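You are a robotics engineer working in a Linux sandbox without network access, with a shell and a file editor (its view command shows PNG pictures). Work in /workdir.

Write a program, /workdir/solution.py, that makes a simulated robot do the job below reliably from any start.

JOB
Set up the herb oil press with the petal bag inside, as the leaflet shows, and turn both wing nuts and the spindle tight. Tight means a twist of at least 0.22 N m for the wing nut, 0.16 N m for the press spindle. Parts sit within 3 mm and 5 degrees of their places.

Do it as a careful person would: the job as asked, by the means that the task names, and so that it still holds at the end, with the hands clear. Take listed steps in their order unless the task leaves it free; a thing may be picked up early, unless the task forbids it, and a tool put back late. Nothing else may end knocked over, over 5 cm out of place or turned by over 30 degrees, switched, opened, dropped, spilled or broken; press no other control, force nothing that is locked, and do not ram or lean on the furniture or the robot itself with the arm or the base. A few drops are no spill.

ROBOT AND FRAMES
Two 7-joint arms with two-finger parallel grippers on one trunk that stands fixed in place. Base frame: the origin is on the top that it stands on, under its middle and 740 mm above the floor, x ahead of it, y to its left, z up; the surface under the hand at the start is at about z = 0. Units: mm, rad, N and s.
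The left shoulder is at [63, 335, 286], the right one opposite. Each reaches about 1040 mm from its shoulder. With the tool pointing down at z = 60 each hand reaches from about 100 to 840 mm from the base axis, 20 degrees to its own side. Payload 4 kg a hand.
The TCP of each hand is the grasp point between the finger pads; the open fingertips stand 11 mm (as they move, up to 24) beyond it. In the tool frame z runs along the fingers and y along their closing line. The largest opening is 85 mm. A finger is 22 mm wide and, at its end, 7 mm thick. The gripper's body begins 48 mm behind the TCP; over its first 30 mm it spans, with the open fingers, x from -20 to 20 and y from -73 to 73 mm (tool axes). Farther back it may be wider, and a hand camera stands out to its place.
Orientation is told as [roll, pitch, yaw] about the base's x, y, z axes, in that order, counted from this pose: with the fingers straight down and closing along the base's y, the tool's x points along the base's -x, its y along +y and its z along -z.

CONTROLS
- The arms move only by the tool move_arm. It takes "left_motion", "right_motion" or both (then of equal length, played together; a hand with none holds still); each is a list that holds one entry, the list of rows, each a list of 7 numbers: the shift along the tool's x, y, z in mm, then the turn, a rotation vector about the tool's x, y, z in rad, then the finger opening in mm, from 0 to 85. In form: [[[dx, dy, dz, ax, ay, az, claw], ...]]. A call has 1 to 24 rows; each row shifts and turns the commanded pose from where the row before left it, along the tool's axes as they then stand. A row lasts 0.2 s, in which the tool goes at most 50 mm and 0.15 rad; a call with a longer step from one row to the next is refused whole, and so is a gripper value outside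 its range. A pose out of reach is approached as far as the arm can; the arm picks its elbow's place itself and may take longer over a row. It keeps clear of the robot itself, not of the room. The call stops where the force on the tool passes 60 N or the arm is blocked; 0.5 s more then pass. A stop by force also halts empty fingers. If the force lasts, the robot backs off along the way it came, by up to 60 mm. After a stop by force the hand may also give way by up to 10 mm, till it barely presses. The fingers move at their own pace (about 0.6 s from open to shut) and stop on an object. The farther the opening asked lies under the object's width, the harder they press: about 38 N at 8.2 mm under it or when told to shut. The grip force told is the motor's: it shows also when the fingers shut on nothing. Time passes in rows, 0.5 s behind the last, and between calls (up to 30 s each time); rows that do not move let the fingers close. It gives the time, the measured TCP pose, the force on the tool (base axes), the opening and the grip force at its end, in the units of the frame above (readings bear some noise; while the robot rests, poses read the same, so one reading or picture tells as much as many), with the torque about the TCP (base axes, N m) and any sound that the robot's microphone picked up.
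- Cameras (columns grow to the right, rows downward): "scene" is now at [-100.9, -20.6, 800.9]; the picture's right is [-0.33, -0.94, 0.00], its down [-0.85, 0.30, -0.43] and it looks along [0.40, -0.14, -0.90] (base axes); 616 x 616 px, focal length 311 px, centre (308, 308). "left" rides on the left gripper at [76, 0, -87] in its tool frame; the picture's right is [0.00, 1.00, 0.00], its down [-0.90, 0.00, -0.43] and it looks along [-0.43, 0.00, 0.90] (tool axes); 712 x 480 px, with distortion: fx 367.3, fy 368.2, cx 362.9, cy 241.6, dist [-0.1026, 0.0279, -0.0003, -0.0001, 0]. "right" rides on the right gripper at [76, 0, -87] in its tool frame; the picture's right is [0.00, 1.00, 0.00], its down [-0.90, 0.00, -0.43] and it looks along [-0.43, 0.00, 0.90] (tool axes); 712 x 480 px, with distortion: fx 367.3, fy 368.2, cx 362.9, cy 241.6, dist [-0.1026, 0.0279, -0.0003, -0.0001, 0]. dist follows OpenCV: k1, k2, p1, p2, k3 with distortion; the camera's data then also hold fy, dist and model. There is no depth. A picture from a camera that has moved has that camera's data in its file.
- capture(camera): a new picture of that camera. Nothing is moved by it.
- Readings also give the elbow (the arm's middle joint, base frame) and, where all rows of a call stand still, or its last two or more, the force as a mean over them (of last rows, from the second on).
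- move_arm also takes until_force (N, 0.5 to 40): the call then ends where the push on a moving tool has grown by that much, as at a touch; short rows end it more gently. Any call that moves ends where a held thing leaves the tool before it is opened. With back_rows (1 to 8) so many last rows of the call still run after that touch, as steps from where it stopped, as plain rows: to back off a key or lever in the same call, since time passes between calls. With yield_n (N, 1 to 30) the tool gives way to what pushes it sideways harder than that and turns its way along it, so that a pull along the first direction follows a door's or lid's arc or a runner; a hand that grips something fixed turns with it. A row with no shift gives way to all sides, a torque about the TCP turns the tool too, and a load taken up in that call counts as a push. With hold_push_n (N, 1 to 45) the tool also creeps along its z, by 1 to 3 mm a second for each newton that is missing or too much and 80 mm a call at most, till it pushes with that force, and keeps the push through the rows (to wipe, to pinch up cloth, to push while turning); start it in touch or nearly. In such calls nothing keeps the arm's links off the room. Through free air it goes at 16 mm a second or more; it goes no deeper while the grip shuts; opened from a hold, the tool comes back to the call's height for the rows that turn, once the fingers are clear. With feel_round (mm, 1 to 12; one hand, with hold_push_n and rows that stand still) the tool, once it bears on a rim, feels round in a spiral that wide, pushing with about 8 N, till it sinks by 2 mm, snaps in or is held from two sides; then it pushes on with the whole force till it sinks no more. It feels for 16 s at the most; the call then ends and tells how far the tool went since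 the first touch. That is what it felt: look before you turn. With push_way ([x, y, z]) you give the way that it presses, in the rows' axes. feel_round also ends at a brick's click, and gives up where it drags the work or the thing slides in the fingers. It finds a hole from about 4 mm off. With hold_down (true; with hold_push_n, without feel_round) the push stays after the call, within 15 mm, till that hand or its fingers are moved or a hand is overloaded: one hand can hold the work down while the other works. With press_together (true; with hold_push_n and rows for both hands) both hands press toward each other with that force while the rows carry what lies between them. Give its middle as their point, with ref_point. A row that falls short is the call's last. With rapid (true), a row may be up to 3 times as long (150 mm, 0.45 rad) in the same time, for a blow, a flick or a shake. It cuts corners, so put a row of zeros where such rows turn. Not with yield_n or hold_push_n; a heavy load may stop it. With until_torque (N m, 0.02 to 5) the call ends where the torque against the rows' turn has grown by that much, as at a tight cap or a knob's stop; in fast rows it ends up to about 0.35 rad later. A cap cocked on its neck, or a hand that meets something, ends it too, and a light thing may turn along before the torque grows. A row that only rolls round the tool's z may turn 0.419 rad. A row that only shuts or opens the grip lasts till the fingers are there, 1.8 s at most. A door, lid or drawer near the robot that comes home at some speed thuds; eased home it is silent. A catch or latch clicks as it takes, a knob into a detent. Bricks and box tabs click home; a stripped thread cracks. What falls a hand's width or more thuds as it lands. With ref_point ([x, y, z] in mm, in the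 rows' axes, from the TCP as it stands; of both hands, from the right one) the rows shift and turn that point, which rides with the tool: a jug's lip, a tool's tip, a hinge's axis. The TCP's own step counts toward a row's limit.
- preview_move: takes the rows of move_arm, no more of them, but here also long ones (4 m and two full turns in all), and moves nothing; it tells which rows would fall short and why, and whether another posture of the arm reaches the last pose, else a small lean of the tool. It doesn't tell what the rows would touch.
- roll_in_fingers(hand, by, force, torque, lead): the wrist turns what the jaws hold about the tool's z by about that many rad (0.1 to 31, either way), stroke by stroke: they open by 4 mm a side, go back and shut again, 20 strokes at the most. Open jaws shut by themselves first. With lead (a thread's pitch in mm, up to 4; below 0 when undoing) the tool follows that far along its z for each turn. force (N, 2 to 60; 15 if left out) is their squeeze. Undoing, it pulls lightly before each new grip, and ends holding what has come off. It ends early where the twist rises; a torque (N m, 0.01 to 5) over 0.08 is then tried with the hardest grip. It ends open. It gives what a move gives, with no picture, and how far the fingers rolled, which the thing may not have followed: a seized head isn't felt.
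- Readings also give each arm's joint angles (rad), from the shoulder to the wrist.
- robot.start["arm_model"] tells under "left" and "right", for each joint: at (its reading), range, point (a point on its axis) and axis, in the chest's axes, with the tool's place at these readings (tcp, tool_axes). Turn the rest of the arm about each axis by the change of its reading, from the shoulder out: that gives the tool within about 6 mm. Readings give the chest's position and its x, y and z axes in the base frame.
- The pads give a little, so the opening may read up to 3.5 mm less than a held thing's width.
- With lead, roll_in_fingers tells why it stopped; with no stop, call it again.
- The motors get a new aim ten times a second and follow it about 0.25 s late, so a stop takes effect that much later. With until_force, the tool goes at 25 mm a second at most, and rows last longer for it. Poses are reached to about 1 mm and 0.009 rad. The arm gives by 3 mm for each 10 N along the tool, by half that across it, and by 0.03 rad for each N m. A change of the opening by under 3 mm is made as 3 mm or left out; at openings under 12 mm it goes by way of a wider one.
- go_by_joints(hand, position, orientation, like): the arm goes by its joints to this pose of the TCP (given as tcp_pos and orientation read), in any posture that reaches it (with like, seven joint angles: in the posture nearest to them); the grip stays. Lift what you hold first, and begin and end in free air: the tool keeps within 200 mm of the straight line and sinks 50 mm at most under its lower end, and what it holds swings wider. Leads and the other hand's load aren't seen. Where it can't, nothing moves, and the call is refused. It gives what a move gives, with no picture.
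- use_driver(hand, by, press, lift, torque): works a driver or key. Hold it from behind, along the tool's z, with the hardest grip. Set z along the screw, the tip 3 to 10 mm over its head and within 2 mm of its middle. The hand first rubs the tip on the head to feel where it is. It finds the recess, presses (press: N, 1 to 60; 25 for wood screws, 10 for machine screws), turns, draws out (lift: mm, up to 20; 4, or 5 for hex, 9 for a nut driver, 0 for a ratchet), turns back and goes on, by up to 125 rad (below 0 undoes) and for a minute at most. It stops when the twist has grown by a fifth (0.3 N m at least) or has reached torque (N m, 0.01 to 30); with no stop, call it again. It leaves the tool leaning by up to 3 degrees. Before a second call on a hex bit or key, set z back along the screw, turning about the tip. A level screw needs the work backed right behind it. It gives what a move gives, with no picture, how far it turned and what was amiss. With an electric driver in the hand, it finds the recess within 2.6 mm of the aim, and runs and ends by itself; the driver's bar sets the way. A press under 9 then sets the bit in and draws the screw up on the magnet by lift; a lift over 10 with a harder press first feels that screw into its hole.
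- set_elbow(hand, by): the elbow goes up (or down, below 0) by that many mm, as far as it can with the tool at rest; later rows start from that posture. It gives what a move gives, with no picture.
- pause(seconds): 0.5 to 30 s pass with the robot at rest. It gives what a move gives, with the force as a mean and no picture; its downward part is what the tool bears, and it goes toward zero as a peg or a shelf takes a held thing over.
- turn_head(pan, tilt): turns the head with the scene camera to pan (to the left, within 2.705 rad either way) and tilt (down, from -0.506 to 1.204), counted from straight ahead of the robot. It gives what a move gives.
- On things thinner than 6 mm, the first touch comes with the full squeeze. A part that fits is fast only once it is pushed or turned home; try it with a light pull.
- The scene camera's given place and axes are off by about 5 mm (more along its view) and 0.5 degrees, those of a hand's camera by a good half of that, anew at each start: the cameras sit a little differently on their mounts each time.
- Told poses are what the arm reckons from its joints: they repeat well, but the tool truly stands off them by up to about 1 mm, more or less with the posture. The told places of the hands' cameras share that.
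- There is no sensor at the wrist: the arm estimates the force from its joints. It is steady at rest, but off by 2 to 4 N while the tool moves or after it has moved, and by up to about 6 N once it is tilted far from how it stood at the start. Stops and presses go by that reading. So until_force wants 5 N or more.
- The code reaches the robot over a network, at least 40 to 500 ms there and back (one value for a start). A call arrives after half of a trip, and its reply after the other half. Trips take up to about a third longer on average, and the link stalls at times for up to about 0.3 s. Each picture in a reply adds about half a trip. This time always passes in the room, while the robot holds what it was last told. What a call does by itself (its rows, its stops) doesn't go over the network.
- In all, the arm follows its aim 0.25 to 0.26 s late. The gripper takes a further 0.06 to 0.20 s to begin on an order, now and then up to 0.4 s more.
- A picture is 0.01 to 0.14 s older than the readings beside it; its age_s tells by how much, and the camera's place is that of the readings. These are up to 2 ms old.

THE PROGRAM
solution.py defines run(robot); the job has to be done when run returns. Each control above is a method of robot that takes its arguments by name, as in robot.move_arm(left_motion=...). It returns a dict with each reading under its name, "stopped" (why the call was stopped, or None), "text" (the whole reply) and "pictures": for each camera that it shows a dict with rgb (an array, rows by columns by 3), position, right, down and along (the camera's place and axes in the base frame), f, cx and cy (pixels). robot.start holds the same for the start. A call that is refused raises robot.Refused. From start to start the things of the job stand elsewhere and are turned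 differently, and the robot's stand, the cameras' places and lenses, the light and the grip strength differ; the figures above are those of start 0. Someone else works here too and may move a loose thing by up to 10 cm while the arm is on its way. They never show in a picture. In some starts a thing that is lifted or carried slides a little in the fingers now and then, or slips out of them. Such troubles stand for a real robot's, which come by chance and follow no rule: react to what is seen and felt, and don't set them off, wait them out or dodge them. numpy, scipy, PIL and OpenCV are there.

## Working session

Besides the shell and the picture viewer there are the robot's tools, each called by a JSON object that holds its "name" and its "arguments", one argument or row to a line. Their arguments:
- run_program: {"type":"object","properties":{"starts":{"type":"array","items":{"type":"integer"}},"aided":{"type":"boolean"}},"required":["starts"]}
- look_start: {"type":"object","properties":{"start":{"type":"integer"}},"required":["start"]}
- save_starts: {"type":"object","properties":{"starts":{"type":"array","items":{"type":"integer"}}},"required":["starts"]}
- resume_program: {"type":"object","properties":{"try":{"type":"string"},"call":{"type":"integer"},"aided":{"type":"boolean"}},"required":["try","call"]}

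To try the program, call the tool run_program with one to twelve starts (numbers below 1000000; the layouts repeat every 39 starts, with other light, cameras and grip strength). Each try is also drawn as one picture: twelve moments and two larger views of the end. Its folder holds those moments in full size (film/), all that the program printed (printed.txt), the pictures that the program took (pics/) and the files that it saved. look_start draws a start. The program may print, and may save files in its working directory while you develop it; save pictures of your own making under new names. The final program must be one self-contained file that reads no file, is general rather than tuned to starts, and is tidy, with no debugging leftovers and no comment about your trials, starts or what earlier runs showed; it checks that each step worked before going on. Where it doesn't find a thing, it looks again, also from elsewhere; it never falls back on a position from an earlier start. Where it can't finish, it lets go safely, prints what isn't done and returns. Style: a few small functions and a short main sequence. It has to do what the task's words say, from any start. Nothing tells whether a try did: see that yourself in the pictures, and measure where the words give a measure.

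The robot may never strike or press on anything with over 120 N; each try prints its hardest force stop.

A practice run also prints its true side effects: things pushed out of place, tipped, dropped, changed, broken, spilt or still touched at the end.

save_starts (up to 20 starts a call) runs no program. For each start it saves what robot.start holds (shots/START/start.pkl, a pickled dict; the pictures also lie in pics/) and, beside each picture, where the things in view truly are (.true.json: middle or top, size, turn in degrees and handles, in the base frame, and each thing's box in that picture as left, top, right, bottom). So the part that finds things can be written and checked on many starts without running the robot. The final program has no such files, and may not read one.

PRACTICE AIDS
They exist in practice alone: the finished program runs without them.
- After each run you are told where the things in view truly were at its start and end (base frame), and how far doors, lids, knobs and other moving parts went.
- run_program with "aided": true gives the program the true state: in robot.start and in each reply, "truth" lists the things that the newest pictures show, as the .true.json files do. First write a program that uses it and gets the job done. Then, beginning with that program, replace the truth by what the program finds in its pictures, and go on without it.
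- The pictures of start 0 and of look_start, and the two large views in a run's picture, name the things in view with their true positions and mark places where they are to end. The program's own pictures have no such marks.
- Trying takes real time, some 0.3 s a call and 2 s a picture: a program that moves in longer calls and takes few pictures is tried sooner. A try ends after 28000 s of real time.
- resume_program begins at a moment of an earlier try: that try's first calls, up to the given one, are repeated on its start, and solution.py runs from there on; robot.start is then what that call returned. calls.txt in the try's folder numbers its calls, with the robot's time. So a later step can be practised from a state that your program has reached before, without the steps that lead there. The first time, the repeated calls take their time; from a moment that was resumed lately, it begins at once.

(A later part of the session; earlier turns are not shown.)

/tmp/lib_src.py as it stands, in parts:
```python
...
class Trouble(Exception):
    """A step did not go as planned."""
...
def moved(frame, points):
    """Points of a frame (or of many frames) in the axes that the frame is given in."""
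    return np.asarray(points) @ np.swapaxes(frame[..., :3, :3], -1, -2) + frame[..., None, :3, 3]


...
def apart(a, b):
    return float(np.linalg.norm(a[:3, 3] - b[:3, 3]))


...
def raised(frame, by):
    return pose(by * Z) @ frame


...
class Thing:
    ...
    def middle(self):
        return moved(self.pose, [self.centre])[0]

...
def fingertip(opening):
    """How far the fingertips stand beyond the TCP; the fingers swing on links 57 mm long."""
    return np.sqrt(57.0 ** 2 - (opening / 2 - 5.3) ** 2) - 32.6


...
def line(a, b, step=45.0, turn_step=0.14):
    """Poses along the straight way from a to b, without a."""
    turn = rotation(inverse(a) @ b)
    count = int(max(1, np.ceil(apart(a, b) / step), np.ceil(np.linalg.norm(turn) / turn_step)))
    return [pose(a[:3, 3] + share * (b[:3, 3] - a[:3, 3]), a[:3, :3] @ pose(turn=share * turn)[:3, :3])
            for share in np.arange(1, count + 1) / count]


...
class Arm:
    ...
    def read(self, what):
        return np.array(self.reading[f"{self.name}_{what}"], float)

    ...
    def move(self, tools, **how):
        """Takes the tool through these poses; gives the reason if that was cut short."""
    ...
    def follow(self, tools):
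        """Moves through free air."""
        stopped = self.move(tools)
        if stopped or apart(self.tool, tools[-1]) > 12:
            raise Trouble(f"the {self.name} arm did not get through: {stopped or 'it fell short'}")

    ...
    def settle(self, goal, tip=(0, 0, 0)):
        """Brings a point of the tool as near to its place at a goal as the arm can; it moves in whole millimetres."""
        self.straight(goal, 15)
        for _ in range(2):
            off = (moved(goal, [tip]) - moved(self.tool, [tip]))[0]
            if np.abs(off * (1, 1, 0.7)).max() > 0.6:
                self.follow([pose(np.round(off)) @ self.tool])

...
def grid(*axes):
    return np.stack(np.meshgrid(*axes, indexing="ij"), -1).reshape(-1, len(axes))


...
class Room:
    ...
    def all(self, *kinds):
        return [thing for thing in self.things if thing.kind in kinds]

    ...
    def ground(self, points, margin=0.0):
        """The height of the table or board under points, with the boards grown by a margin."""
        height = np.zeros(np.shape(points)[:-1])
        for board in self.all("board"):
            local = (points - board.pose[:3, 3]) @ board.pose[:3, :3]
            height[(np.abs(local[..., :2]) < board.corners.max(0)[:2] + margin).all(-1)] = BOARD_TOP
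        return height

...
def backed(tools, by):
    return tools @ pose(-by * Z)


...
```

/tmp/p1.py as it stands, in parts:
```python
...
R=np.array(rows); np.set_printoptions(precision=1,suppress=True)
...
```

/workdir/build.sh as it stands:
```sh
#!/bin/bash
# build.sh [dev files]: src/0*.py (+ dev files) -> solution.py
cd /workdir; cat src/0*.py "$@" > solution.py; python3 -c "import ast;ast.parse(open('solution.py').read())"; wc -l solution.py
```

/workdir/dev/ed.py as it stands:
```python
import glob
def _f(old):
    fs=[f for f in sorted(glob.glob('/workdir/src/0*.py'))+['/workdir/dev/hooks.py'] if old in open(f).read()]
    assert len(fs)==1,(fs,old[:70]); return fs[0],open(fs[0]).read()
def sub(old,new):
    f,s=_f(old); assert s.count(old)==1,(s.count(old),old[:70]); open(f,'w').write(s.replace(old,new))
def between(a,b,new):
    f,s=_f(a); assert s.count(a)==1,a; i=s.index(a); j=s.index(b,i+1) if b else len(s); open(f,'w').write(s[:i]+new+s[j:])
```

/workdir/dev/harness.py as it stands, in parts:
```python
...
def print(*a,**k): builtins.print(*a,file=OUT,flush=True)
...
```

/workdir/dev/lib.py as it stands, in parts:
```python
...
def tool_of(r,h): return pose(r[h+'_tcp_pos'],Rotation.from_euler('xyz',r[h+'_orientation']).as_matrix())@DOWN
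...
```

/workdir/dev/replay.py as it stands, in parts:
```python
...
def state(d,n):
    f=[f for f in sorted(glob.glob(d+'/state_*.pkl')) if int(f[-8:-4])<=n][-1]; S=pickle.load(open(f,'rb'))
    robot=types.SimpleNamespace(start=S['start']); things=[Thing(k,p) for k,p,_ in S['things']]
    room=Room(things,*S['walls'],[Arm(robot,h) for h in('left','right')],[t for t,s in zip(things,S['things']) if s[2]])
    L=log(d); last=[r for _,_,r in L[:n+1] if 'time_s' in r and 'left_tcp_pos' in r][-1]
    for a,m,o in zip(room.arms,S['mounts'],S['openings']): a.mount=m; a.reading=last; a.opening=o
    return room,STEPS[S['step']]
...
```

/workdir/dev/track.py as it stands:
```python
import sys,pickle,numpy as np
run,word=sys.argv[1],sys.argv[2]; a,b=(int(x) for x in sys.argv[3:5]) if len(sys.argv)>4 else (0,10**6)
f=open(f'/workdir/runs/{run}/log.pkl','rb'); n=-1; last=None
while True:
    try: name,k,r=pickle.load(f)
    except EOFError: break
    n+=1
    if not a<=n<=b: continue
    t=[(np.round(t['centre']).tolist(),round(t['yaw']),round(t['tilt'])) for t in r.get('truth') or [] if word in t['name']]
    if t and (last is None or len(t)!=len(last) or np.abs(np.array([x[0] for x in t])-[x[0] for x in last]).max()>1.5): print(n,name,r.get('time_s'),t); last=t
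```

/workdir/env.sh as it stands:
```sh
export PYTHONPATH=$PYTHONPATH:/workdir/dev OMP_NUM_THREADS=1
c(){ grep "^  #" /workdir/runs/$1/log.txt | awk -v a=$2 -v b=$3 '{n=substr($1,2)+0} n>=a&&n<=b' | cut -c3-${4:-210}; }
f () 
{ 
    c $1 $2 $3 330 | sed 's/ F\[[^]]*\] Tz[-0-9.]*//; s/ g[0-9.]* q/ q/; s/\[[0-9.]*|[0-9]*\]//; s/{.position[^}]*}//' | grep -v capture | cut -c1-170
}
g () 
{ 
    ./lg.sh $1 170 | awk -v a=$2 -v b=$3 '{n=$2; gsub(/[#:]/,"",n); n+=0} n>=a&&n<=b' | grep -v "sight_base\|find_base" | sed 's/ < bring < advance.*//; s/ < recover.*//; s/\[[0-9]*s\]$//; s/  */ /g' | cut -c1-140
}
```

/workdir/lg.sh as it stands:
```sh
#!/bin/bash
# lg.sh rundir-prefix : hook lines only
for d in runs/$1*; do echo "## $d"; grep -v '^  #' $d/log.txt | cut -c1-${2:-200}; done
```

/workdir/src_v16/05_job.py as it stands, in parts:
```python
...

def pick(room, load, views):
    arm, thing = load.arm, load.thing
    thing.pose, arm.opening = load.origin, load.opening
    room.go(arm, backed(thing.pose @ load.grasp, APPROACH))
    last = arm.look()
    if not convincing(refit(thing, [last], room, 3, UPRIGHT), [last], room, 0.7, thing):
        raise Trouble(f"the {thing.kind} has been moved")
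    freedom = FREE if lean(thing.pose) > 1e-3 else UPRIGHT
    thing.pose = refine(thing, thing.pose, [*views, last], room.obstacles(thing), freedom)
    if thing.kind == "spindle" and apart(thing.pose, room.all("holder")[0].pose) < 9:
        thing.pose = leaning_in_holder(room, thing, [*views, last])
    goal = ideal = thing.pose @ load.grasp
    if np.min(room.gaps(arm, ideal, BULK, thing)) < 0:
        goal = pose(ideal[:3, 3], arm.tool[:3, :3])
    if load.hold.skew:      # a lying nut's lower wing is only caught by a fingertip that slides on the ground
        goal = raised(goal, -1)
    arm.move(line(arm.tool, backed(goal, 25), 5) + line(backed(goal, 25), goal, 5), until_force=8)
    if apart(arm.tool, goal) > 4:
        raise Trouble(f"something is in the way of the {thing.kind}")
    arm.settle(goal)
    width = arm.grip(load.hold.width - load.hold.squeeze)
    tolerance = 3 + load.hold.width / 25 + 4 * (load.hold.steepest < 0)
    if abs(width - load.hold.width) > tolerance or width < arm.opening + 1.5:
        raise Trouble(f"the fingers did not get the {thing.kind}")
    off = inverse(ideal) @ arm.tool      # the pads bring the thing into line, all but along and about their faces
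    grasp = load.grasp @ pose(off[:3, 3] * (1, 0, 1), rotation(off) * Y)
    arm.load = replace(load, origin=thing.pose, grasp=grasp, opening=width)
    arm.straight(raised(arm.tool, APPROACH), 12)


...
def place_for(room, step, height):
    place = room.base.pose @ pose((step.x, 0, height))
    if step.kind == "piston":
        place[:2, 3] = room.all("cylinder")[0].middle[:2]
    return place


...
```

```bash
cd /workdir && . ./env.sh && cat >> /tmp/p1.py <<'E'
print('start call left lean | low tip open, closed | Fapp Fbefore Fafter | op op+1 | settle calls')
out=[]
for r in R[R[:,3]==31.5]:
    d=[x for x in glob.glob(f'runs/04[13467]_start{int(r[0])}')][-1]; L=log(d); k=int(r[1]); h='left' if r[2] else 'right'
    if k>=len(L) or h+'_opening' not in L[k-1][2]: continue
    room,_=state(d,k); t=tool_of(L[k-1][2],h); op=L[k-1][1][h+'_motion'][0][-1][6]; lows=[]
    for w in (op,41.5):
        tips=moved(t,grid((-11,11),np.outer((-1,1),w/2+np.array([0,7])).ravel(),[fingertip(w)])); lows.append((tips[:,2]-room.ground(tips)).min())
    out.append((lows[0],f"{r[0]:.0f} {k} {h[0]} {r[4]:.0f} ytilt {t[2,1]:.2f} | {lows[0]:.1f} {lows[1]:.1f} | {r[5]:.1f} {r[6]:.1f} {r[7]:.1f} | {r[9]} {r[10]}"))
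for _,s in sorted(out): print(s)
E
python /tmp/p1.py | tail -46
```

```text
start call left lean | low tip open, closed | Fapp Fbefore Fafter | op op+1 | settle calls
5026 381 l 45 ytilt -0.09 | -1.5 -2.9 | 3.3 14.6 -1.0 | 36.5 31.3
5058 331 l 26 ytilt 0.08 | -0.9 -2.8 | 4.8 15.5 21.5 | 33.6 31.6
3013 400 l 46 ytilt -0.07 | -0.8 -2.2 | 5.2 15.6 22.5 | 37.3 31.7
3017 291 r 46 ytilt -0.16 | -0.7 -1.4 | 0.6 2.0 2.0 | 42.0 42.0
3015 393 r 35 ytilt 0.38 | -0.6 -0.0 | 3.9 6.7 4.0 | 42.5 42.5
3019 368 r 34 ytilt 0.17 | -0.5 -1.5 | 2.4 3.4 4.7 | 42.0 42.0
3023 330 r 39 ytilt -0.17 | -0.5 -1.4 | -0.1 0.0 1.9 | 42.5 42.5
3016 282 r 47 ytilt -0.17 | -0.4 -1.0 | 0.6 1.7 2.6 | 42.2 42.2
5006 420 r 40 ytilt -0.18 | -0.4 -1.2 | 3.0 2.6 4.1 | 42.4 42.4
3013 469 l 46 ytilt -0.17 | -0.3 -1.0 | -0.6 1.9 2.4 | 41.9 41.9
4998 381 r 14 ytilt -0.25 | -0.3 -1.1 | -0.2 -0.7 2.5 | 42.0 42.0
5029 430 l 46 ytilt -0.05 | -0.2 -1.9 | 0.8 1.4 8.1 | 31.7 40.3
3020 432 r 47 ytilt 0.17 | -0.2 -0.9 | -0.7 -1.0 0.5 | 41.9 41.9
3021 385 r 39 ytilt 0.19 | -0.2 -0.9 | -1.0 -1.3 1.2 | 41.9 41.9
5030 399 l 45 ytilt 0.17 | 0.0 -0.7 | 2.6 5.4 5.2 | 42.5 42.5
3024 501 r 40 ytilt -0.02 | 0.1 -0.9 | 2.2 -0.6 1.9 | 41.7 41.7
5006 312 r 40 ytilt -0.16 | 0.1 -0.9 | 1.7 2.5 3.6 | 42.4 42.4
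3017 747 r 10 ytilt -0.17 | 0.1 -1.4 | 1.4 0.8 0.3 | 42.0 42.0
5058 517 r 46 ytilt -0.17 | 0.2 -0.5 | 1.7 2.4 2.7 | 42.0 42.0
3017 415 r 39 ytilt -0.16 | 0.2 -0.8 | -0.3 -0.8 -0.1 | 42.0 42.0
5013 425 r 33 ytilt 0.09 | 0.2 -1.5 | 0.2 -0.3 2.0 | 42.5 42.5
5028 338 r 31 ytilt -0.01 | 0.3 -2.2 | 0.2 0.0 5.4 | 41.6 41.6
3017 648 r 38 ytilt -0.01 | 0.4 -1.8 | -0.3 -0.6 1.9 | 41.5 41.5
5029 279 l 46 ytilt -0.17 | 0.4 -0.2 | 0.1 -0.4 -0.5 | 41.9 41.9
3021 367 r 12 ytilt -0.21 | 0.6 -0.6 | 2.4 -0.2 0.2 | 42.2 42.2
4005 426 r 32 ytilt -0.17 | 0.6 -0.5 | -0.3 -0.8 -0.1 | 42.0 42.0
3017 772 r 46 ytilt -0.13 | 0.6 -0.4 | 0.0 -0.1 0.1 | 42.5 42.5
5058 400 l 32 ytilt -0.17 | 0.8 -0.3 | 1.2 1.1 1.2 | 42.4 42.4
5029 538 l 38 ytilt 0.02 | 1.2 -1.1 | 0.4 0.4 2.6 | 41.2 41.2
3023 482 r 44 ytilt 0.00 | 1.2 -0.9 | 0.9 2.1 4.0 | 41.7 41.7
4995 331 r 43 ytilt 0.00 | 1.2 -0.9 | 0.2 -0.4 3.3 | 41.6 41.6
3016 391 r 39 ytilt 0.01 | 1.4 -0.8 | -1.2 -1.1 -1.2 | 41.5 41.5
4998 287 r 46 ytilt -0.00 | 1.7 -0.3 | -0.4 -0.1 0.1 | 42.0 42.0
5019 398 l 24 ytilt -0.02 | 1.7 -0.8 | 0.0 0.4 2.1 | 42.0 42.0
4998 403 r 42 ytilt -0.00 | 2.0 -0.2 | 0.9 -0.6 -0.2 | 42.0 42.0
5005 239 r 37 ytilt -0.01 | 2.1 -0.2 | 1.6 1.0 3.1 | 42.0 42.0
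3014 392 l 38 ytilt -0.01 | 2.2 -0.0 | 1.2 -0.5 1.0 | 41.4 41.4
5013 401 r 9 ytilt 0.02 | 2.2 -0.5 | 4.8 4.8 9.1 | 42.5 42.5
5019 270 l 39 ytilt 0.00 | 2.3 0.0 | -0.4 -0.3 0.0 | 41.7 41.7
5026 480 l 43 ytilt 0.00 | 2.4 0.3 | -0.3 -0.5 -0.9 | 42.0 42.0
4005 586 l 47 ytilt -0.00 | 2.4 0.4 | -0.7 -0.6 -0.4 | 42.0 42.0
5005 282 r 37 ytilt -0.00 | 2.7 0.4 | -2.0 -2.4 -2.6 | 42.0 42.0
3014 511 l 31 ytilt 0.01 | 2.8 0.4 | -0.3 -0.7 -0.8 | 41.4 41.4
3024 479 r 8 ytilt -0.01 | 3.8 1.0 | -0.1 0.0 1.4 | 42.0 42.0
4995 305 r 12 ytilt -0.04 | 5.6 2.4 | 1.5 0.9 1.1 | 42.0 42.0
```

```bash
cd /workdir && . ./env.sh && python - <<'E'
from ed import *
sub('''    arm.move(line(arm.tool, backed(goal, 25), 5) + line(backed(goal, 25), goal, 5), until_force=8)
    if apart(arm.tool, goal) > 4:
        raise Trouble(f"something is in the way of the {thing.kind}")
    arm.settle(goal)
    width''','''    reach_for(arm, thing, goal)
    width''')
sub('''def pick(room, load, views):
''','''def reach_for(arm, thing, goal):
    """Brings the open fingers gently to a grasp, and off the ground if they bear on it: closing, they would dig in."""
    unloaded = arm.read("force")[2]
    arm.move(line(arm.tool, backed(goal, 25), 5) + line(backed(goal, 25), goal, 5), until_force=8)
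    if apart(arm.tool, goal) > 4:
        raise Trouble(f"something is in the way of the {thing.kind}")
    arm.settle(goal)
    bearing = arm.read("force")[2] - unloaded
    if bearing > 8:
        arm.follow([raised(arm.tool, 1 + bearing / 4)])


def pick(room, load, views):
''')
E
awk 'length>120' src/*.py; python dev/track.py 047_start5005 piston | cut -c1-200 | tail -8; python dev/track.py 047_start5005 cylinder | cut -c1-200 | tail -3; g 047_start5005 60 200 | grep -i "lower\|confirm\|check" | cut -c1-140; cat dev/margins.py
```

```text
0 start 0.0 [([393.0, 133.0, 29.0], 126, 17)]
119 move_arm 271.0 [([393.0, 131.0, 74.0], 126, 17)]
120 move_arm 273.6 [([237.0, -150.0, 133.0], 76, 1)]
123 move_arm 277.1 [([237.0, -149.0, 108.0], 75, 1)]
125 move_arm 281.0 [([237.0, -151.0, 81.0], 75, 1)]
80 move_arm 187.0 [([238.0, -148.0, 83.0], -37, 0)]
81 move_arm 188.8 [([238.0, -148.0, 58.0], -38, 1)]
83 move_arm 191.3 [([238.0, -149.0, 48.0], -37, 0)]
lower #60 calls 5 off [-0.4 -0.3 -2.1] F[-1.2 1. 1.1] [ 237. -149. 24.] err[-0.8 -0.8 -3.4] t0/3 
confirm #63 [ 237. -149. 26.] err[-0.8 -1.1 0.5] t0/0 local [ 0.4 -0.4 0. ] 
check_grasp #79 [ 239. -150. 84.] err[-0.4 0.2 0.1] t0/0 sup 0.80 SLID [-0. -0. 0.] [ 0. -0. 0.] 
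lower #83 calls 4 off [-0. -0.7 0.2] F[0.2 2. 1.4] [ 238. -149. 48.] err[ 0.2 -0. 0.3] t0/0 
confirm #86 [ 238. -149. 48.] err[-0. -0.3 0.5] t0/0 local [ 1.1 -0.1 0. ] 
check_grasp #100 [ 239. -148. 128.] err[-0.9 0.1 0.1] t0/0 sup 0.82 SLID [-0. -0. 0.] [ 0. -0. -0.] 
lower #104 calls 4 off [-0.1 -0.1 -4.4] F[-0.7 -0.6 2.2] [ 238. -149. 82.] err[-0.5 -1.1 0.9] t0/0 
confirm #107 [ 238. -149. 40.] err[-0.6 -0.7 -0.1] t0/0 local [-0. 0.8 0. ] 
check_grasp #121 [ 237. -150. 132.] err[ 0.9 0.2 -0.7] t0/1 sup 0.83 SLID [0. 0. 0.] [ 0. 0. -0.] 
lower #125 calls 4 off [-0.3 -1. -0. ] F[0.7 0.8 2.1] [ 237. -151. 81.] err[ 0. 0.5 -0.3] t0/1 
confirm #128 [ 237. -151. 81.] err[-0.2 -1.2 -0.3] t0/0 local [ 1.4 -0.9 0. ] 
check_grasp #145 [ 237. -219. 194.] err[-0.8 -0.5 -0.4] t0/0 sup 0.89 SLID [ 0. -0. 0.] [-0. -0. 0.] 
lower #151 calls 6 off [ 0. -0.6 -0.8] F[-0.4 -0.8 0.9] [ 238. -219. 85.] err[-0.1 -0.7 -0.8] t1/1 
confirm #154 [ 237. -218. 85.] err[-0.8 -0.5 -0.8] t0/0 local [ 0.5 -0.2 0. ] 
import sys,glob,pickle,numpy as np
for d in sorted(glob.glob(f'/workdir/runs/{sys.argv[1]}*')):
    f=open(d+'/log.pkl','rb'); first={}; last={}; far={}
    while True:
        try: name,k,r=pickle.load(f)
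        except EOFError: break
        for t in r.get('truth') or []:
            first.setdefault(t['name'],t); last[t['name']]=t
            far[t['name']]=max(far.get(t['name'],0),np.linalg.norm(np.subtract(t['centre'],first[t['name']]['centre'])))
    b=np.array(last['press base']['centre'][:2])
    print(d[-9:],' '.join(f"{n.split()[-1][:4]} {np.linalg.norm(np.array(last[n]['centre'][:2])-b):.1f}/{last[n]['tilt']:.0f}" for n in ('drip dish','perforated cylinder','petal bag','wooden piston','crossbar','press spindle') if n in last),'| moved',' '.join(f"{n.split()[0][:4]}{n.split()[1][0]} {far[n]:.0f}" for n in ('press base','screw board','dish board','press leaflet') if n in far))
```

```bash
cd /workdir && . ./env.sh && python - <<'E'
from ed import *
sub('''        place[:2, 3] = room.all("cylinder")[0].middle[:2]
''','''        place[:2, 3] = (place[:2, 3] + room.all("cylinder")[0].middle[:2]) / 2
''')
E
cp -r src src_v17 && ./build.sh dev/hooks.py
```

```text
2017 solution.py
```

{"name": "run_program", "arguments": {
  "starts": [5005,5026,7001,7002,7003,7004,7005,7006,7007,7008,7009,7010],
  "aided": true
}}

```text
start 5005: the program ran to its end; ended at 1503 s after 735 calls; force stops 0; side effects: none; picture: runs/049_start5005/film.png
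truly, at the start (base frame, mm): press base middle [238.0, -148.0, 70.0], turned -90.0 degrees; drip dish middle [180.0, 112.0, 22.0], turned -98.0 degrees; perforated cylinder middle [203.0, 210.0, 41.0], turned -98.0 degrees; petal bag middle [289.0, 36.0, 27.0], turned -173.0 degrees; wooden piston middle [393.0, 133.0, 29.0], turned 126.0 degrees; crossbar middle [273.0, -508.0, 24.0], turned 0.0 degrees; spacer sleeve middle [198.0, -353.0, 34.0], turned -90.0 degrees; spacer sleeve middle [322.0, -400.0, 34.0], turned 62.0 degrees; wing nut middle [305.0, -313.0, 18.0], turned 16.0 degrees; wing nut middle [314.0, -438.0, 18.0], turned -7.0 degrees; press spindle middle [397.0, -430.0, 25.0], turned -112.0 degrees; press leaflet middle [523.0, -139.0, 133.0], turned -90.0 degrees; screw board middle [273.0, -428.0, 19.0], turned -90.0 degrees; dish board middle [245.0, 144.0, 5.0], turned -98.0 degrees
truly, at the end (base frame, mm): press base middle [238.0, -148.0, 70.0], turned -90.0 degrees; drip dish middle [238.0, -148.0, 25.0], turned -48.0 degrees; perforated cylinder middle [238.0, -148.0, 48.0], turned -37.0 degrees; wooden piston middle [237.0, -149.0, 81.0], turned 74.0 degrees; crossbar middle [238.0, -148.0, 117.0], turned 90.0 degrees; spacer sleeve middle [238.0, -218.0, 85.0], turned -125.0 degrees; spacer sleeve middle [237.0, -78.0, 85.0], turned 135.0 degrees; wing nut middle [238.0, -78.0, 136.0], turned -91.0 degrees; wing nut middle [238.0, -218.0, 136.0], turned 115.0 degrees; press spindle middle [238.0, -148.0, 147.0], turned -7.0 degrees; desk fan plug middle [636.0, 560.0, 290.0], turned -90.0 degrees; desk fan cord middle [371.0, 603.0, 171.0]; press leaflet middle [523.0, -139.0, 133.0], turned -90.0 degrees
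The press is set up; both wing nuts and the spindle are tight.

start 5026: the program ran to its end; ended at 1347 s after 599 calls; force stops 0; side effects: none; picture: runs/049_start5026/film.png
truly, at the start (base frame, mm): press base middle [238.0, -148.0, 70.0], turned -90.0 degrees; drip dish middle [197.0, 84.0, 22.0], turned -87.0 degrees; perforated cylinder middle [202.0, 184.0, 41.0], turned -87.0 degrees; petal bag middle [306.0, 162.0, 27.0], turned 129.0 degrees; wooden piston middle [370.0, 242.0, 32.0], turned -176.0 degrees; crossbar middle [365.0, -537.0, 20.0], turned -162.0 degrees; spacer sleeve middle [349.0, -331.0, 34.0], turned 166.0 degrees; spacer sleeve middle [387.0, -340.0, 34.0], turned -126.0 degrees; wing nut middle [359.0, -469.0, 18.0], turned 159.0 degrees; press spindle middle [315.0, -392.0, 25.0], turned 161.0 degrees; press leaflet middle [524.0, -137.0, 133.0], turned -89.0 degrees; screw board middle [269.0, -435.0, 19.0], turned -90.0 degrees; dish board middle [255.0, 127.0, 5.0], turned -87.0 degrees
truly, at the end (base frame, mm): press base middle [238.0, -148.0, 70.0], turned -90.0 degrees; drip dish middle [238.0, -147.0, 25.0], turned -43.0 degrees; perforated cylinder middle [238.0, -147.0, 48.0], turned -23.0 degrees; wooden piston middle [237.0, -148.0, 81.0], turned 133.0 degrees; crossbar middle [238.0, -148.0, 117.0], turned -90.0 degrees; spacer sleeve middle [238.0, -217.0, 85.0], turned -170.0 degrees; spacer sleeve middle [237.0, -78.0, 85.0], turned -71.0 degrees; wing nut middle [238.0, -218.0, 136.0], turned -101.0 degrees; wing nut middle [238.0, -78.0, 136.0], turned 6.0 degrees; press spindle middle [238.0, -148.0, 147.0], turned -30.0 degrees; desk fan plug middle [636.0, 560.0, 290.0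], turned -90.0 degrees; desk fan cord middle [371.0, 603.0, 171.0]; press leaflet middle [524.0, -137.0, 133.0], turned -89.0 degrees
The press is set up; both wing nuts and the spindle are tight.

start 7001: the program ran to its end; ended at 1416 s after 636 calls; force stops 0; side effects: none; picture: runs/049_start7001/film.png
truly, at the start (base frame, mm): press base middle [238.0, -148.0, 70.0], turned -90.0 degrees; drip dish middle [198.0, 67.0, 22.0], turned -82.0 degrees; perforated cylinder middle [401.0, 130.0, 38.0], turned 116.0 degrees; petal bag middle [300.0, 114.0, 27.0], turned -160.0 degrees; wooden piston middle [328.0, 225.0, 32.0], turned 2.0 degrees; crossbar middle [273.0, -508.0, 24.0], turned 0.0 degrees; spacer sleeve middle [198.0, -353.0, 34.0], turned -90.0 degrees; spacer sleeve middle [395.0, -377.0, 34.0], turned 122.0 degrees; wing nut middle [392.0, -448.0, 18.0], turned 58.0 degrees; wing nut middle [323.0, -391.0, 18.0], turned 56.0 degrees; press spindle middle [316.0, -312.0, 21.0], turned 120.0 degrees; press leaflet middle [526.0, -151.0, 133.0], turned -89.0 degrees; screw board middle [273.0, -428.0, 19.0], turned -90.0 degrees
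truly, at the end (base frame, mm): press base middle [238.0, -148.0, 70.0], turned -90.0 degrees; drip dish middle [239.0, -147.0, 25.0], turned -68.0 degrees; perforated cylinder middle [238.0, -147.0, 48.0], turned 62.0 degrees; wooden piston middle [238.0, -147.0, 81.0], turned -39.0 degrees; crossbar middle [238.0, -149.0, 117.0], turned 89.0 degrees; spacer sleeve middle [239.0, -78.0, 85.0], turned -154.0 degrees; spacer sleeve middle [238.0, -218.0, 85.0], turned 168.0 degrees; wing nut middle [238.0, -218.0, 136.0], turned 147.0 degrees; wing nut middle [238.0, -78.0, 136.0], turned -178.0 degrees; press spindle middle [238.0, -149.0, 147.0], turned -2.0 degrees; desk fan plug middle [636.0, 560.0, 290.0], turned -90.0 degrees; desk fan cord middle [371.0, 603.0, 171.0]; press leaflet middle [526.0, -151.0, 133.0], turned -89.0 degrees
The press is set up; both wing nuts and the spindle are tight.

start 7002: the program ran to its end; ended at 1687 s after 722 calls; force stops 0; side effects: none; picture: runs/049_start7002/film.png
truly, at the start (base frame, mm): press base middle [238.0, -148.0, 70.0], turned -90.0 degrees; drip dish middle [177.0, 88.0, 22.0], turned -93.0 degrees; perforated cylinder middle [193.0, 187.0, 41.0], turned -93.0 degrees; petal bag middle [345.0, 135.0, 27.0], turned -30.0 degrees; wooden piston middle [328.0, 221.0, 32.0], turned 33.0 degrees; crossbar middle [267.0, -508.0, 24.0], turned 0.0 degrees; spacer sleeve middle [349.0, -312.0, 34.0], turned -56.0 degrees; spacer sleeve middle [306.0, -282.0, 9.0], turned -7.0 degrees; wing nut middle [303.0, -554.0, 11.0], turned -170.0 degrees; press spindle middle [299.0, -399.0, 25.0], turned 96.0 degrees; press leaflet middle [520.0, -67.0, 133.0], turned -90.0 degrees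; screw board middle [268.0, -428.0, 19.0], turned -90.0 degrees; dish board middle [239.0, 124.0, 5.0], turned -93.0 degrees
truly, at the end (base frame, mm): press base middle [238.0, -148.0, 70.0], turned -90.0 degrees; drip dish middle [239.0, -148.0, 25.0], turned -85.0 degrees; perforated cylinder middle [239.0, -148.0, 48.0], turned -93.0 degrees; wooden piston middle [239.0, -149.0, 81.0], turned -14.0 degrees; crossbar middle [238.0, -148.0, 117.0], turned 90.0 degrees; spacer sleeve middle [238.0, -218.0, 85.0], turned -29.0 degrees; spacer sleeve middle [238.0, -78.0, 85.0], turned 57.0 degrees; wing nut middle [238.0, -218.0, 136.0], turned -111.0 degrees; wing nut middle [238.0, -78.0, 136.0], turned -55.0 degrees; press spindle middle [238.0, -148.0, 147.0], turned -29.0 degrees; desk fan plug middle [636.0, 560.0, 290.0], turned -90.0 degrees; desk fan cord middle [371.0, 603.0, 171.0]
The press is set up; both wing nuts and the spindle are tight.

start 7003: the program ran to its end; ended at 1795 s after 865 calls; force stops 0; side effects: none; picture: runs/049_start7003/film.png
truly, at the start (base frame, mm): press base middle [238.0, -148.0, 70.0], turned -90.0 degrees; drip dish middle [199.0, 80.0, 22.0], turned -80.0 degrees; perforated cylinder middle [263.0, 264.0, 39.0], turned -90.0 degrees; petal bag middle [327.0, 185.0, 27.0], turned 83.0 degrees; wooden piston middle [354.0, 14.0, 30.0], turned 165.0 degrees; crossbar middle [349.0, -548.0, 13.0], turned 178.0 degrees; spacer sleeve middle [370.0, -446.0, 34.0], turned -152.0 degrees; spacer sleeve middle [333.0, -449.0, 34.0], turned 19.0 degrees; wing nut middle [189.0, -414.0, 21.0], turned -2.0 degrees; wing nut middle [362.0, -324.0, 18.0], turned -7.0 degrees; press spindle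 middle [360.0, -380.0, 51.0], turned 178.0 degrees; press leaflet middle [528.0, -148.0, 133.0], turned -90.0 degrees; screw board middle [274.0, -417.0, 19.0], turned -92.0 degrees
truly, at the end (base frame, mm): press base middle [238.0, -148.0, 70.0], turned -90.0 degrees; drip dish middle [237.0, -147.0, 25.0], turned -37.0 degrees; perforated cylinder middle [237.0, -147.0, 48.0], turned 6.0 degrees; wooden piston middle [237.0, -148.0, 81.0], turned -146.0 degrees; crossbar middle [238.0, -148.0, 117.0], turned 89.0 degrees; spacer sleeve middle [238.0, -78.0, 85.0], turned -74.0 degrees; spacer sleeve middle [238.0, -219.0, 85.0], turned 72.0 degrees; wing nut middle [238.0, -218.0, 136.0], turned -93.0 degrees; wing nut middle [238.0, -78.0, 136.0], turned 25.0 degrees; press spindle middle [238.0, -148.0, 147.0], turned -116.0 degrees; desk fan plug middle [636.0, 560.0, 290.0], turned -90.0 degrees; desk fan cord middle [371.0, 603.0, 171.0]; press leaflet middle [528.0, -148.0, 133.0], turned -90.0 degrees
The press is set up; both wing nuts and the spindle are tight.

start 7004: the program ran to its end; ended at 2193 s after 940 calls; force stops 0; side effects: none; picture: runs/049_start7004/film.png
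truly, at the start (base frame, mm): press base middle [238.0, -48.0, 70.0], turned -90.0 degrees; drip dish middle [198.0, 194.0, 22.0], turned -91.0 degrees; perforated cylinder middle [209.0, 294.0, 41.0], turned -91.0 degrees; petal bag middle [368.0, 79.0, 23.0], turned 52.0 degrees; wooden piston middle [338.0, 281.0, 32.0], turned -174.0 degrees; crossbar middle [378.0, -435.0, 16.0], turned -156.0 degrees; spacer sleeve middle [388.0, -183.0, 9.0], turned 179.0 degrees; spacer sleeve middle [311.0, -182.0, 9.0], turned 0.0 degrees; wing nut middle [300.0, -330.0, 18.0], turned -89.0 degrees; wing nut middle [320.0, -248.0, 18.0], turned 78.0 degrees; press spindle middle [349.0, -351.0, 25.0], turned 179.0 degrees; press leaflet middle [528.0, -48.0, 133.0], turned -90.0 degrees; dish board middle [258.0, 233.0, 5.0], turned -91.0 degrees; screw board middle [273.0, -328.0, 19.0], turned -90.0 degrees
truly, at the end (base frame, mm): press base middle [237.0, -48.0, 70.0], turned -90.0 degrees; drip dish middle [237.0, -48.0, 25.0], turned -122.0 degrees; perforated cylinder middle [238.0, -48.0, 48.0], turned -44.0 degrees; wooden piston middle [238.0, -48.0, 81.0], turned 152.0 degrees; crossbar middle [237.0, -49.0, 117.0], turned -90.0 degrees; spacer sleeve middle [237.0, -118.0, 85.0], turned -20.0 degrees; spacer sleeve middle [237.0, 22.0, 85.0], turned 126.0 degrees; wing nut middle [238.0, 22.0, 136.0], turned 173.0 degrees; wing nut middle [237.0, -118.0, 136.0], turned -154.0 degrees; press spindle middle [237.0, -49.0, 147.0], turned -21.0 degrees; desk fan plug middle [636.0, 660.0, 290.0], turned -90.0 degrees
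The press is set up; both wing nuts and the spindle are tight.

start 7005: the program ran to its end; ended at 1518 s after 783 calls; force stops 0; side effects: none; picture: runs/049_start7005/film.png
truly, at the start (base frame, mm): press base middle [238.0, -48.0, 70.0], turned -90.0 degrees; drip dish middle [197.0, 204.0, 22.0], turned -90.0 degrees; perforated cylinder middle [207.0, 304.0, 41.0], turned -90.0 degrees; petal bag middle [350.0, 197.0, 27.0], turned -62.0 degrees; wooden piston middle [368.0, 331.0, 32.0], turned 125.0 degrees; crossbar middle [332.0, -458.0, 13.0], turned 176.0 degrees; spacer sleeve middle [375.0, -395.0, 34.0], turned 54.0 degrees; spacer sleeve middle [267.0, -378.0, 34.0], turned -17.0 degrees; wing nut middle [188.0, -328.0, 21.0], turned 0.0 degrees; wing nut middle [355.0, -242.0, 18.0], turned -14.0 degrees; press spindle middle [354.0, -325.0, 25.0], turned -171.0 degrees; press leaflet middle [524.0, -44.0, 133.0], turned -90.0 degrees; screw board middle [273.0, -328.0, 19.0], turned -90.0 degrees; dish board middle [257.0, 244.0, 5.0], turned -90.0 degrees
truly, at the end (base frame, mm): press base middle [238.0, -48.0, 70.0], turned -90.0 degrees; drip dish middle [238.0, -48.0, 25.0], turned -120.0 degrees; perforated cylinder middle [237.0, -48.0, 48.0], turned -46.0 degrees; wooden piston middle [237.0, -48.0, 81.0], turned 58.0 degrees; crossbar middle [238.0, -48.0, 117.0], turned -90.0 degrees; spacer sleeve middle [238.0, -118.0, 85.0], turned 123.0 degrees; spacer sleeve middle [238.0, 22.0, 85.0], turned 57.0 degrees; wing nut middle [238.0, -118.0, 136.0], turned -96.0 degrees; wing nut middle [238.0, 22.0, 136.0], turned 100.0 degrees; press spindle middle [238.0, -48.0, 147.0], turned -10.0 degrees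; desk fan plug middle [636.0, 660.0, 290.0], turned -90.0 degrees
The press is set up; both wing nuts and the spindle are tight.

start 7006: the program ran to its end; ended at 1123 s after 536 calls; force stops 0; side effects: none; picture: runs/049_start7006/film.png
truly, at the start (base frame, mm): press base middle [238.0, -148.0, 70.0], turned -90.0 degrees; drip dish middle [178.0, 93.0, 22.0], turned -98.0 degrees; perforated cylinder middle [202.0, 190.0, 41.0], turned -98.0 degrees; petal bag middle [322.0, 24.0, 27.0], turned 76.0 degrees; wooden piston middle [311.0, 140.0, 32.0], turned -149.0 degrees; crossbar middle [330.0, -508.0, 23.0], turned 161.0 degrees; spacer sleeve middle [401.0, -282.0, 9.0], turned -176.0 degrees; spacer sleeve middle [397.0, -436.0, 34.0], turned -138.0 degrees; wing nut middle [322.0, -323.0, 18.0], turned -96.0 degrees; press spindle middle [358.0, -388.0, 51.0], turned 180.0 degrees; press leaflet middle [528.0, -148.0, 133.0], turned -90.0 degrees; screw board middle [273.0, -428.0, 19.0], turned -90.0 degrees
truly, at the end (base frame, mm): press base middle [238.0, -148.0, 70.0], turned -90.0 degrees; drip dish middle [239.0, -148.0, 25.0], turned -54.0 degrees; perforated cylinder middle [239.0, -149.0, 48.0], turned -39.0 degrees; wooden piston middle [238.0, -148.0, 81.0], turned -161.0 degrees; crossbar middle [239.0, -149.0, 117.0], turned -90.0 degrees; spacer sleeve middle [238.0, -78.0, 85.0], turned 101.0 degrees; spacer sleeve middle [238.0, -218.0, 85.0], turned -90.0 degrees; wing nut middle [238.0, -218.0, 136.0], turned -86.0 degrees; wing nut middle [238.0, -78.0, 136.0], turned 162.0 degrees; press spindle middle [239.0, -149.0, 147.0], turned -117.0 degrees; desk fan plug middle [636.0, 560.0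, 290.0], turned -90.0 degrees; desk fan cord middle [371.0, 603.0, 171.0]; press leaflet middle [528.0, -148.0, 133.0], turned -90.0 degrees
The press is set up; both wing nuts and the spindle are tight.

start 7007: the program ran to its end; ended at 1504 s after 626 calls; force stops 0; side effects: none; picture: runs/049_start7007/film.png
truly, at the start (base frame, mm): press base middle [238.0, -48.0, 70.0], turned -90.0 degrees; drip dish middle [199.0, 197.0, 22.0], turned -89.0 degrees; perforated cylinder middle [207.0, 297.0, 41.0], turned -89.0 degrees; petal bag middle [424.0, 354.0, 23.0], turned -81.0 degrees; wooden piston middle [340.0, 209.0, 32.0], turned -40.0 degrees; crossbar middle [339.0, -448.0, 20.0], turned -28.0 degrees; spacer sleeve middle [246.0, -371.0, 34.0], turned 8.0 degrees; spacer sleeve middle [351.0, -366.0, 34.0], turned -107.0 degrees; wing nut middle [276.0, -332.0, 18.0], turned 173.0 degrees; wing nut middle [408.0, -369.0, 18.0], turned 172.0 degrees; press spindle middle [441.0, -339.0, 20.0], turned -43.0 degrees; press leaflet middle [534.0, -36.0, 133.0], turned -90.0 degrees; screw board middle [273.0, -328.0, 19.0], turned -90.0 degrees; dish board middle [258.0, 238.0, 5.0], turned -89.0 degrees
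truly, at the end (base frame, mm): press base middle [238.0, -48.0, 70.0], turned -90.0 degrees; drip dish middle [238.0, -49.0, 25.0], turned -119.0 degrees; perforated cylinder middle [238.0, -49.0, 48.0], turned -45.0 degrees; wooden piston middle [237.0, -49.0, 81.0], turned -85.0 degrees; crossbar middle [238.0, -48.0, 117.0], turned 89.0 degrees; spacer sleeve middle [238.0, 22.0, 85.0], turned 69.0 degrees; spacer sleeve middle [237.0, -118.0, 85.0], turned -47.0 degrees; wing nut middle [238.0, -118.0, 136.0], turned 1.0 degrees; wing nut middle [238.0, 22.0, 136.0], turned -18.0 degrees; press spindle middle [238.0, -48.0, 147.0], turned 140.0 degrees; desk fan plug middle [636.0, 660.0, 290.0], turned -90.0 degrees
The press is set up; both wing nuts and the spindle are tight.

start 7008: the program ran to its end; ended at 1605 s after 667 calls; force stops 0; side effects: none; picture: runs/049_start7008/film.png
truly, at the start (base frame, mm): press base middle [326.0, 45.0, 70.0], turned -6.0 degrees; drip dish middle [281.0, 297.0, 22.0], turned -90.0 degrees; perforated cylinder middle [384.0, 393.0, 41.0], turned -6.0 degrees; petal bag middle [465.0, 496.0, 23.0], turned -5.0 degrees; wooden piston middle [402.0, 269.0, 32.0], turned -70.0 degrees; crossbar middle [373.0, -308.0, 24.0], turned 0.0 degrees; spacer sleeve middle [387.0, -270.0, 34.0], turned -178.0 degrees; spacer sleeve middle [402.0, -123.0, 34.0], turned -179.0 degrees; wing nut middle [435.0, -259.0, 18.0], turned 103.0 degrees; wing nut middle [419.0, -166.0, 18.0], turned 163.0 degrees; press spindle middle [483.0, -100.0, 21.0], turned 85.0 degrees; dish board middle [341.0, 337.0, 5.0], turned -90.0 degrees; press leaflet middle [631.0, 12.0, 133.0], turned -90.0 degrees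; screw board middle [373.0, -228.0, 19.0], turned -90.0 degrees
truly, at the end (base frame, mm): press base middle [326.0, 45.0, 70.0], turned -6.0 degrees; drip dish middle [326.0, 46.0, 25.0], turned -144.0 degrees; perforated cylinder middle [326.0, 46.0, 48.0], turned -74.0 degrees; wooden piston middle [326.0, 46.0, 81.0], turned -102.0 degrees; crossbar middle [326.0, 46.0, 117.0], turned -6.0 degrees; spacer sleeve middle [257.0, 53.0, 85.0], turned -127.0 degrees; spacer sleeve middle [396.0, 38.0, 85.0], turned -161.0 degrees; wing nut middle [395.0, 38.0, 136.0], turned -115.0 degrees; wing nut middle [256.0, 53.0, 136.0], turned 25.0 degrees; press spindle middle [326.0, 46.0, 147.0], turned -91.0 degrees
The press is set up; both wing nuts and the spindle are tight.

start 7009: the program ran to its end; ended at 1004 s after 453 calls; force stops 0; side effects: none; picture: runs/049_start7009/film.png
truly, at the start (base frame, mm): press base middle [238.0, -48.0, 70.0], turned -90.0 degrees; drip dish middle [213.0, 192.0, 22.0], turned -90.0 degrees; perforated cylinder middle [223.0, 292.0, 41.0], turned -90.0 degrees; petal bag middle [308.0, 223.0, 27.0], turned -176.0 degrees; wooden piston middle [348.0, 317.0, 32.0], turned -59.0 degrees; crossbar middle [336.0, -440.0, 23.0], turned -147.0 degrees; spacer sleeve middle [203.0, -281.0, 34.0], turned -91.0 degrees; spacer sleeve middle [301.0, -204.0, 9.0], turned 3.0 degrees; wing nut middle [193.0, -356.0, 21.0], turned -1.0 degrees; wing nut middle [278.0, -357.0, 21.0], turned -1.0 degrees; press spindle middle [351.0, -294.0, 25.0], turned 68.0 degrees; press leaflet middle [533.0, -136.0, 133.0], turned -89.0 degrees; screw board middle [278.0, -357.0, 19.0], turned -91.0 degrees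; dish board middle [273.0, 232.0, 5.0], turned -90.0 degrees
truly, at the end (base frame, mm): press base middle [238.0, -48.0, 70.0], turned -90.0 degrees; drip dish middle [238.0, -48.0, 25.0], turned -15.0 degrees; perforated cylinder middle [238.0, -48.0, 48.0], turned -135.0 degrees; wooden piston middle [237.0, -49.0, 81.0], turned -119.0 degrees; crossbar middle [237.0, -47.0, 117.0], turned -90.0 degrees; spacer sleeve middle [238.0, -119.0, 85.0], turned -164.0 degrees; spacer sleeve middle [238.0, 22.0, 85.0], turned 173.0 degrees; wing nut middle [238.0, 22.0, 136.0], turned -81.0 degrees; wing nut middle [238.0, -118.0, 136.0], turned 15.0 degrees; press spindle middle [237.0, -47.0, 147.0], turned -180.0 degrees; desk fan plug middle [636.0, 660.0, 290.0], turned -90.0 degrees; press leaflet middle [533.0, -136.0, 133.0], turned -89.0 degrees
The press is set up; both wing nuts and the spindle are tight.

start 7010: the program ran to its end; ended at 1198 s after 585 calls; force stops 0; side effects: none; picture: runs/049_start7010/film.png
truly, at the start (base frame, mm): press base middle [238.0, -148.0, 70.0], turned -90.0 degrees; drip dish middle [180.0, 98.0, 22.0], turned -98.0 degrees; perforated cylinder middle [380.0, 166.0, 41.0], turned 81.0 degrees; petal bag middle [306.0, 44.0, 27.0], turned 100.0 degrees; wooden piston middle [306.0, 212.0, 32.0], turned 4.0 degrees; crossbar middle [273.0, -508.0, 24.0], turned 0.0 degrees; spacer sleeve middle [198.0, -353.0, 34.0], turned -90.0 degrees; spacer sleeve middle [391.0, -315.0, 34.0], turned -147.0 degrees; wing nut middle [327.0, -449.0, 18.0], turned -102.0 degrees; wing nut middle [388.0, -457.0, 18.0], turned -104.0 degrees; press spindle middle [320.0, -364.0, 25.0], turned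 30.0 degrees; press leaflet middle [528.0, -148.0, 133.0], turned -90.0 degrees; dish board middle [245.0, 129.0, 5.0], turned -98.0 degrees; screw board middle [273.0, -428.0, 19.0], turned -90.0 degrees
truly, at the end (base frame, mm): press base middle [238.0, -148.0, 70.0], turned -90.0 degrees; drip dish middle [238.0, -147.0, 25.0], turned -52.0 degrees; perforated cylinder middle [238.0, -146.0, 48.0], turned 39.0 degrees; wooden piston middle [238.0, -145.0, 81.0], turned -46.0 degrees; crossbar middle [238.0, -147.0, 117.0], turned 90.0 degrees; spacer sleeve middle [238.0, -77.0, 85.0], turned -148.0 degrees; spacer sleeve middle [238.0, -218.0, 85.0], turned -120.0 degrees; wing nut middle [238.0, -78.0, 136.0], turned 160.0 degrees; wing nut middle [238.0, -218.0, 136.0], turned 154.0 degrees; press spindle middle [238.0, -147.0, 147.0], turned 33.0 degrees; desk fan plug middle [636.0, 560.0, 290.0], turned -90.0 degrees; desk fan cord middle [371.0, 603.0, 171.0]; press leaflet middle [528.0, -148.0, 133.0], turned -90.0 degrees
The press is set up; both wing nuts and the spindle are tight.
```

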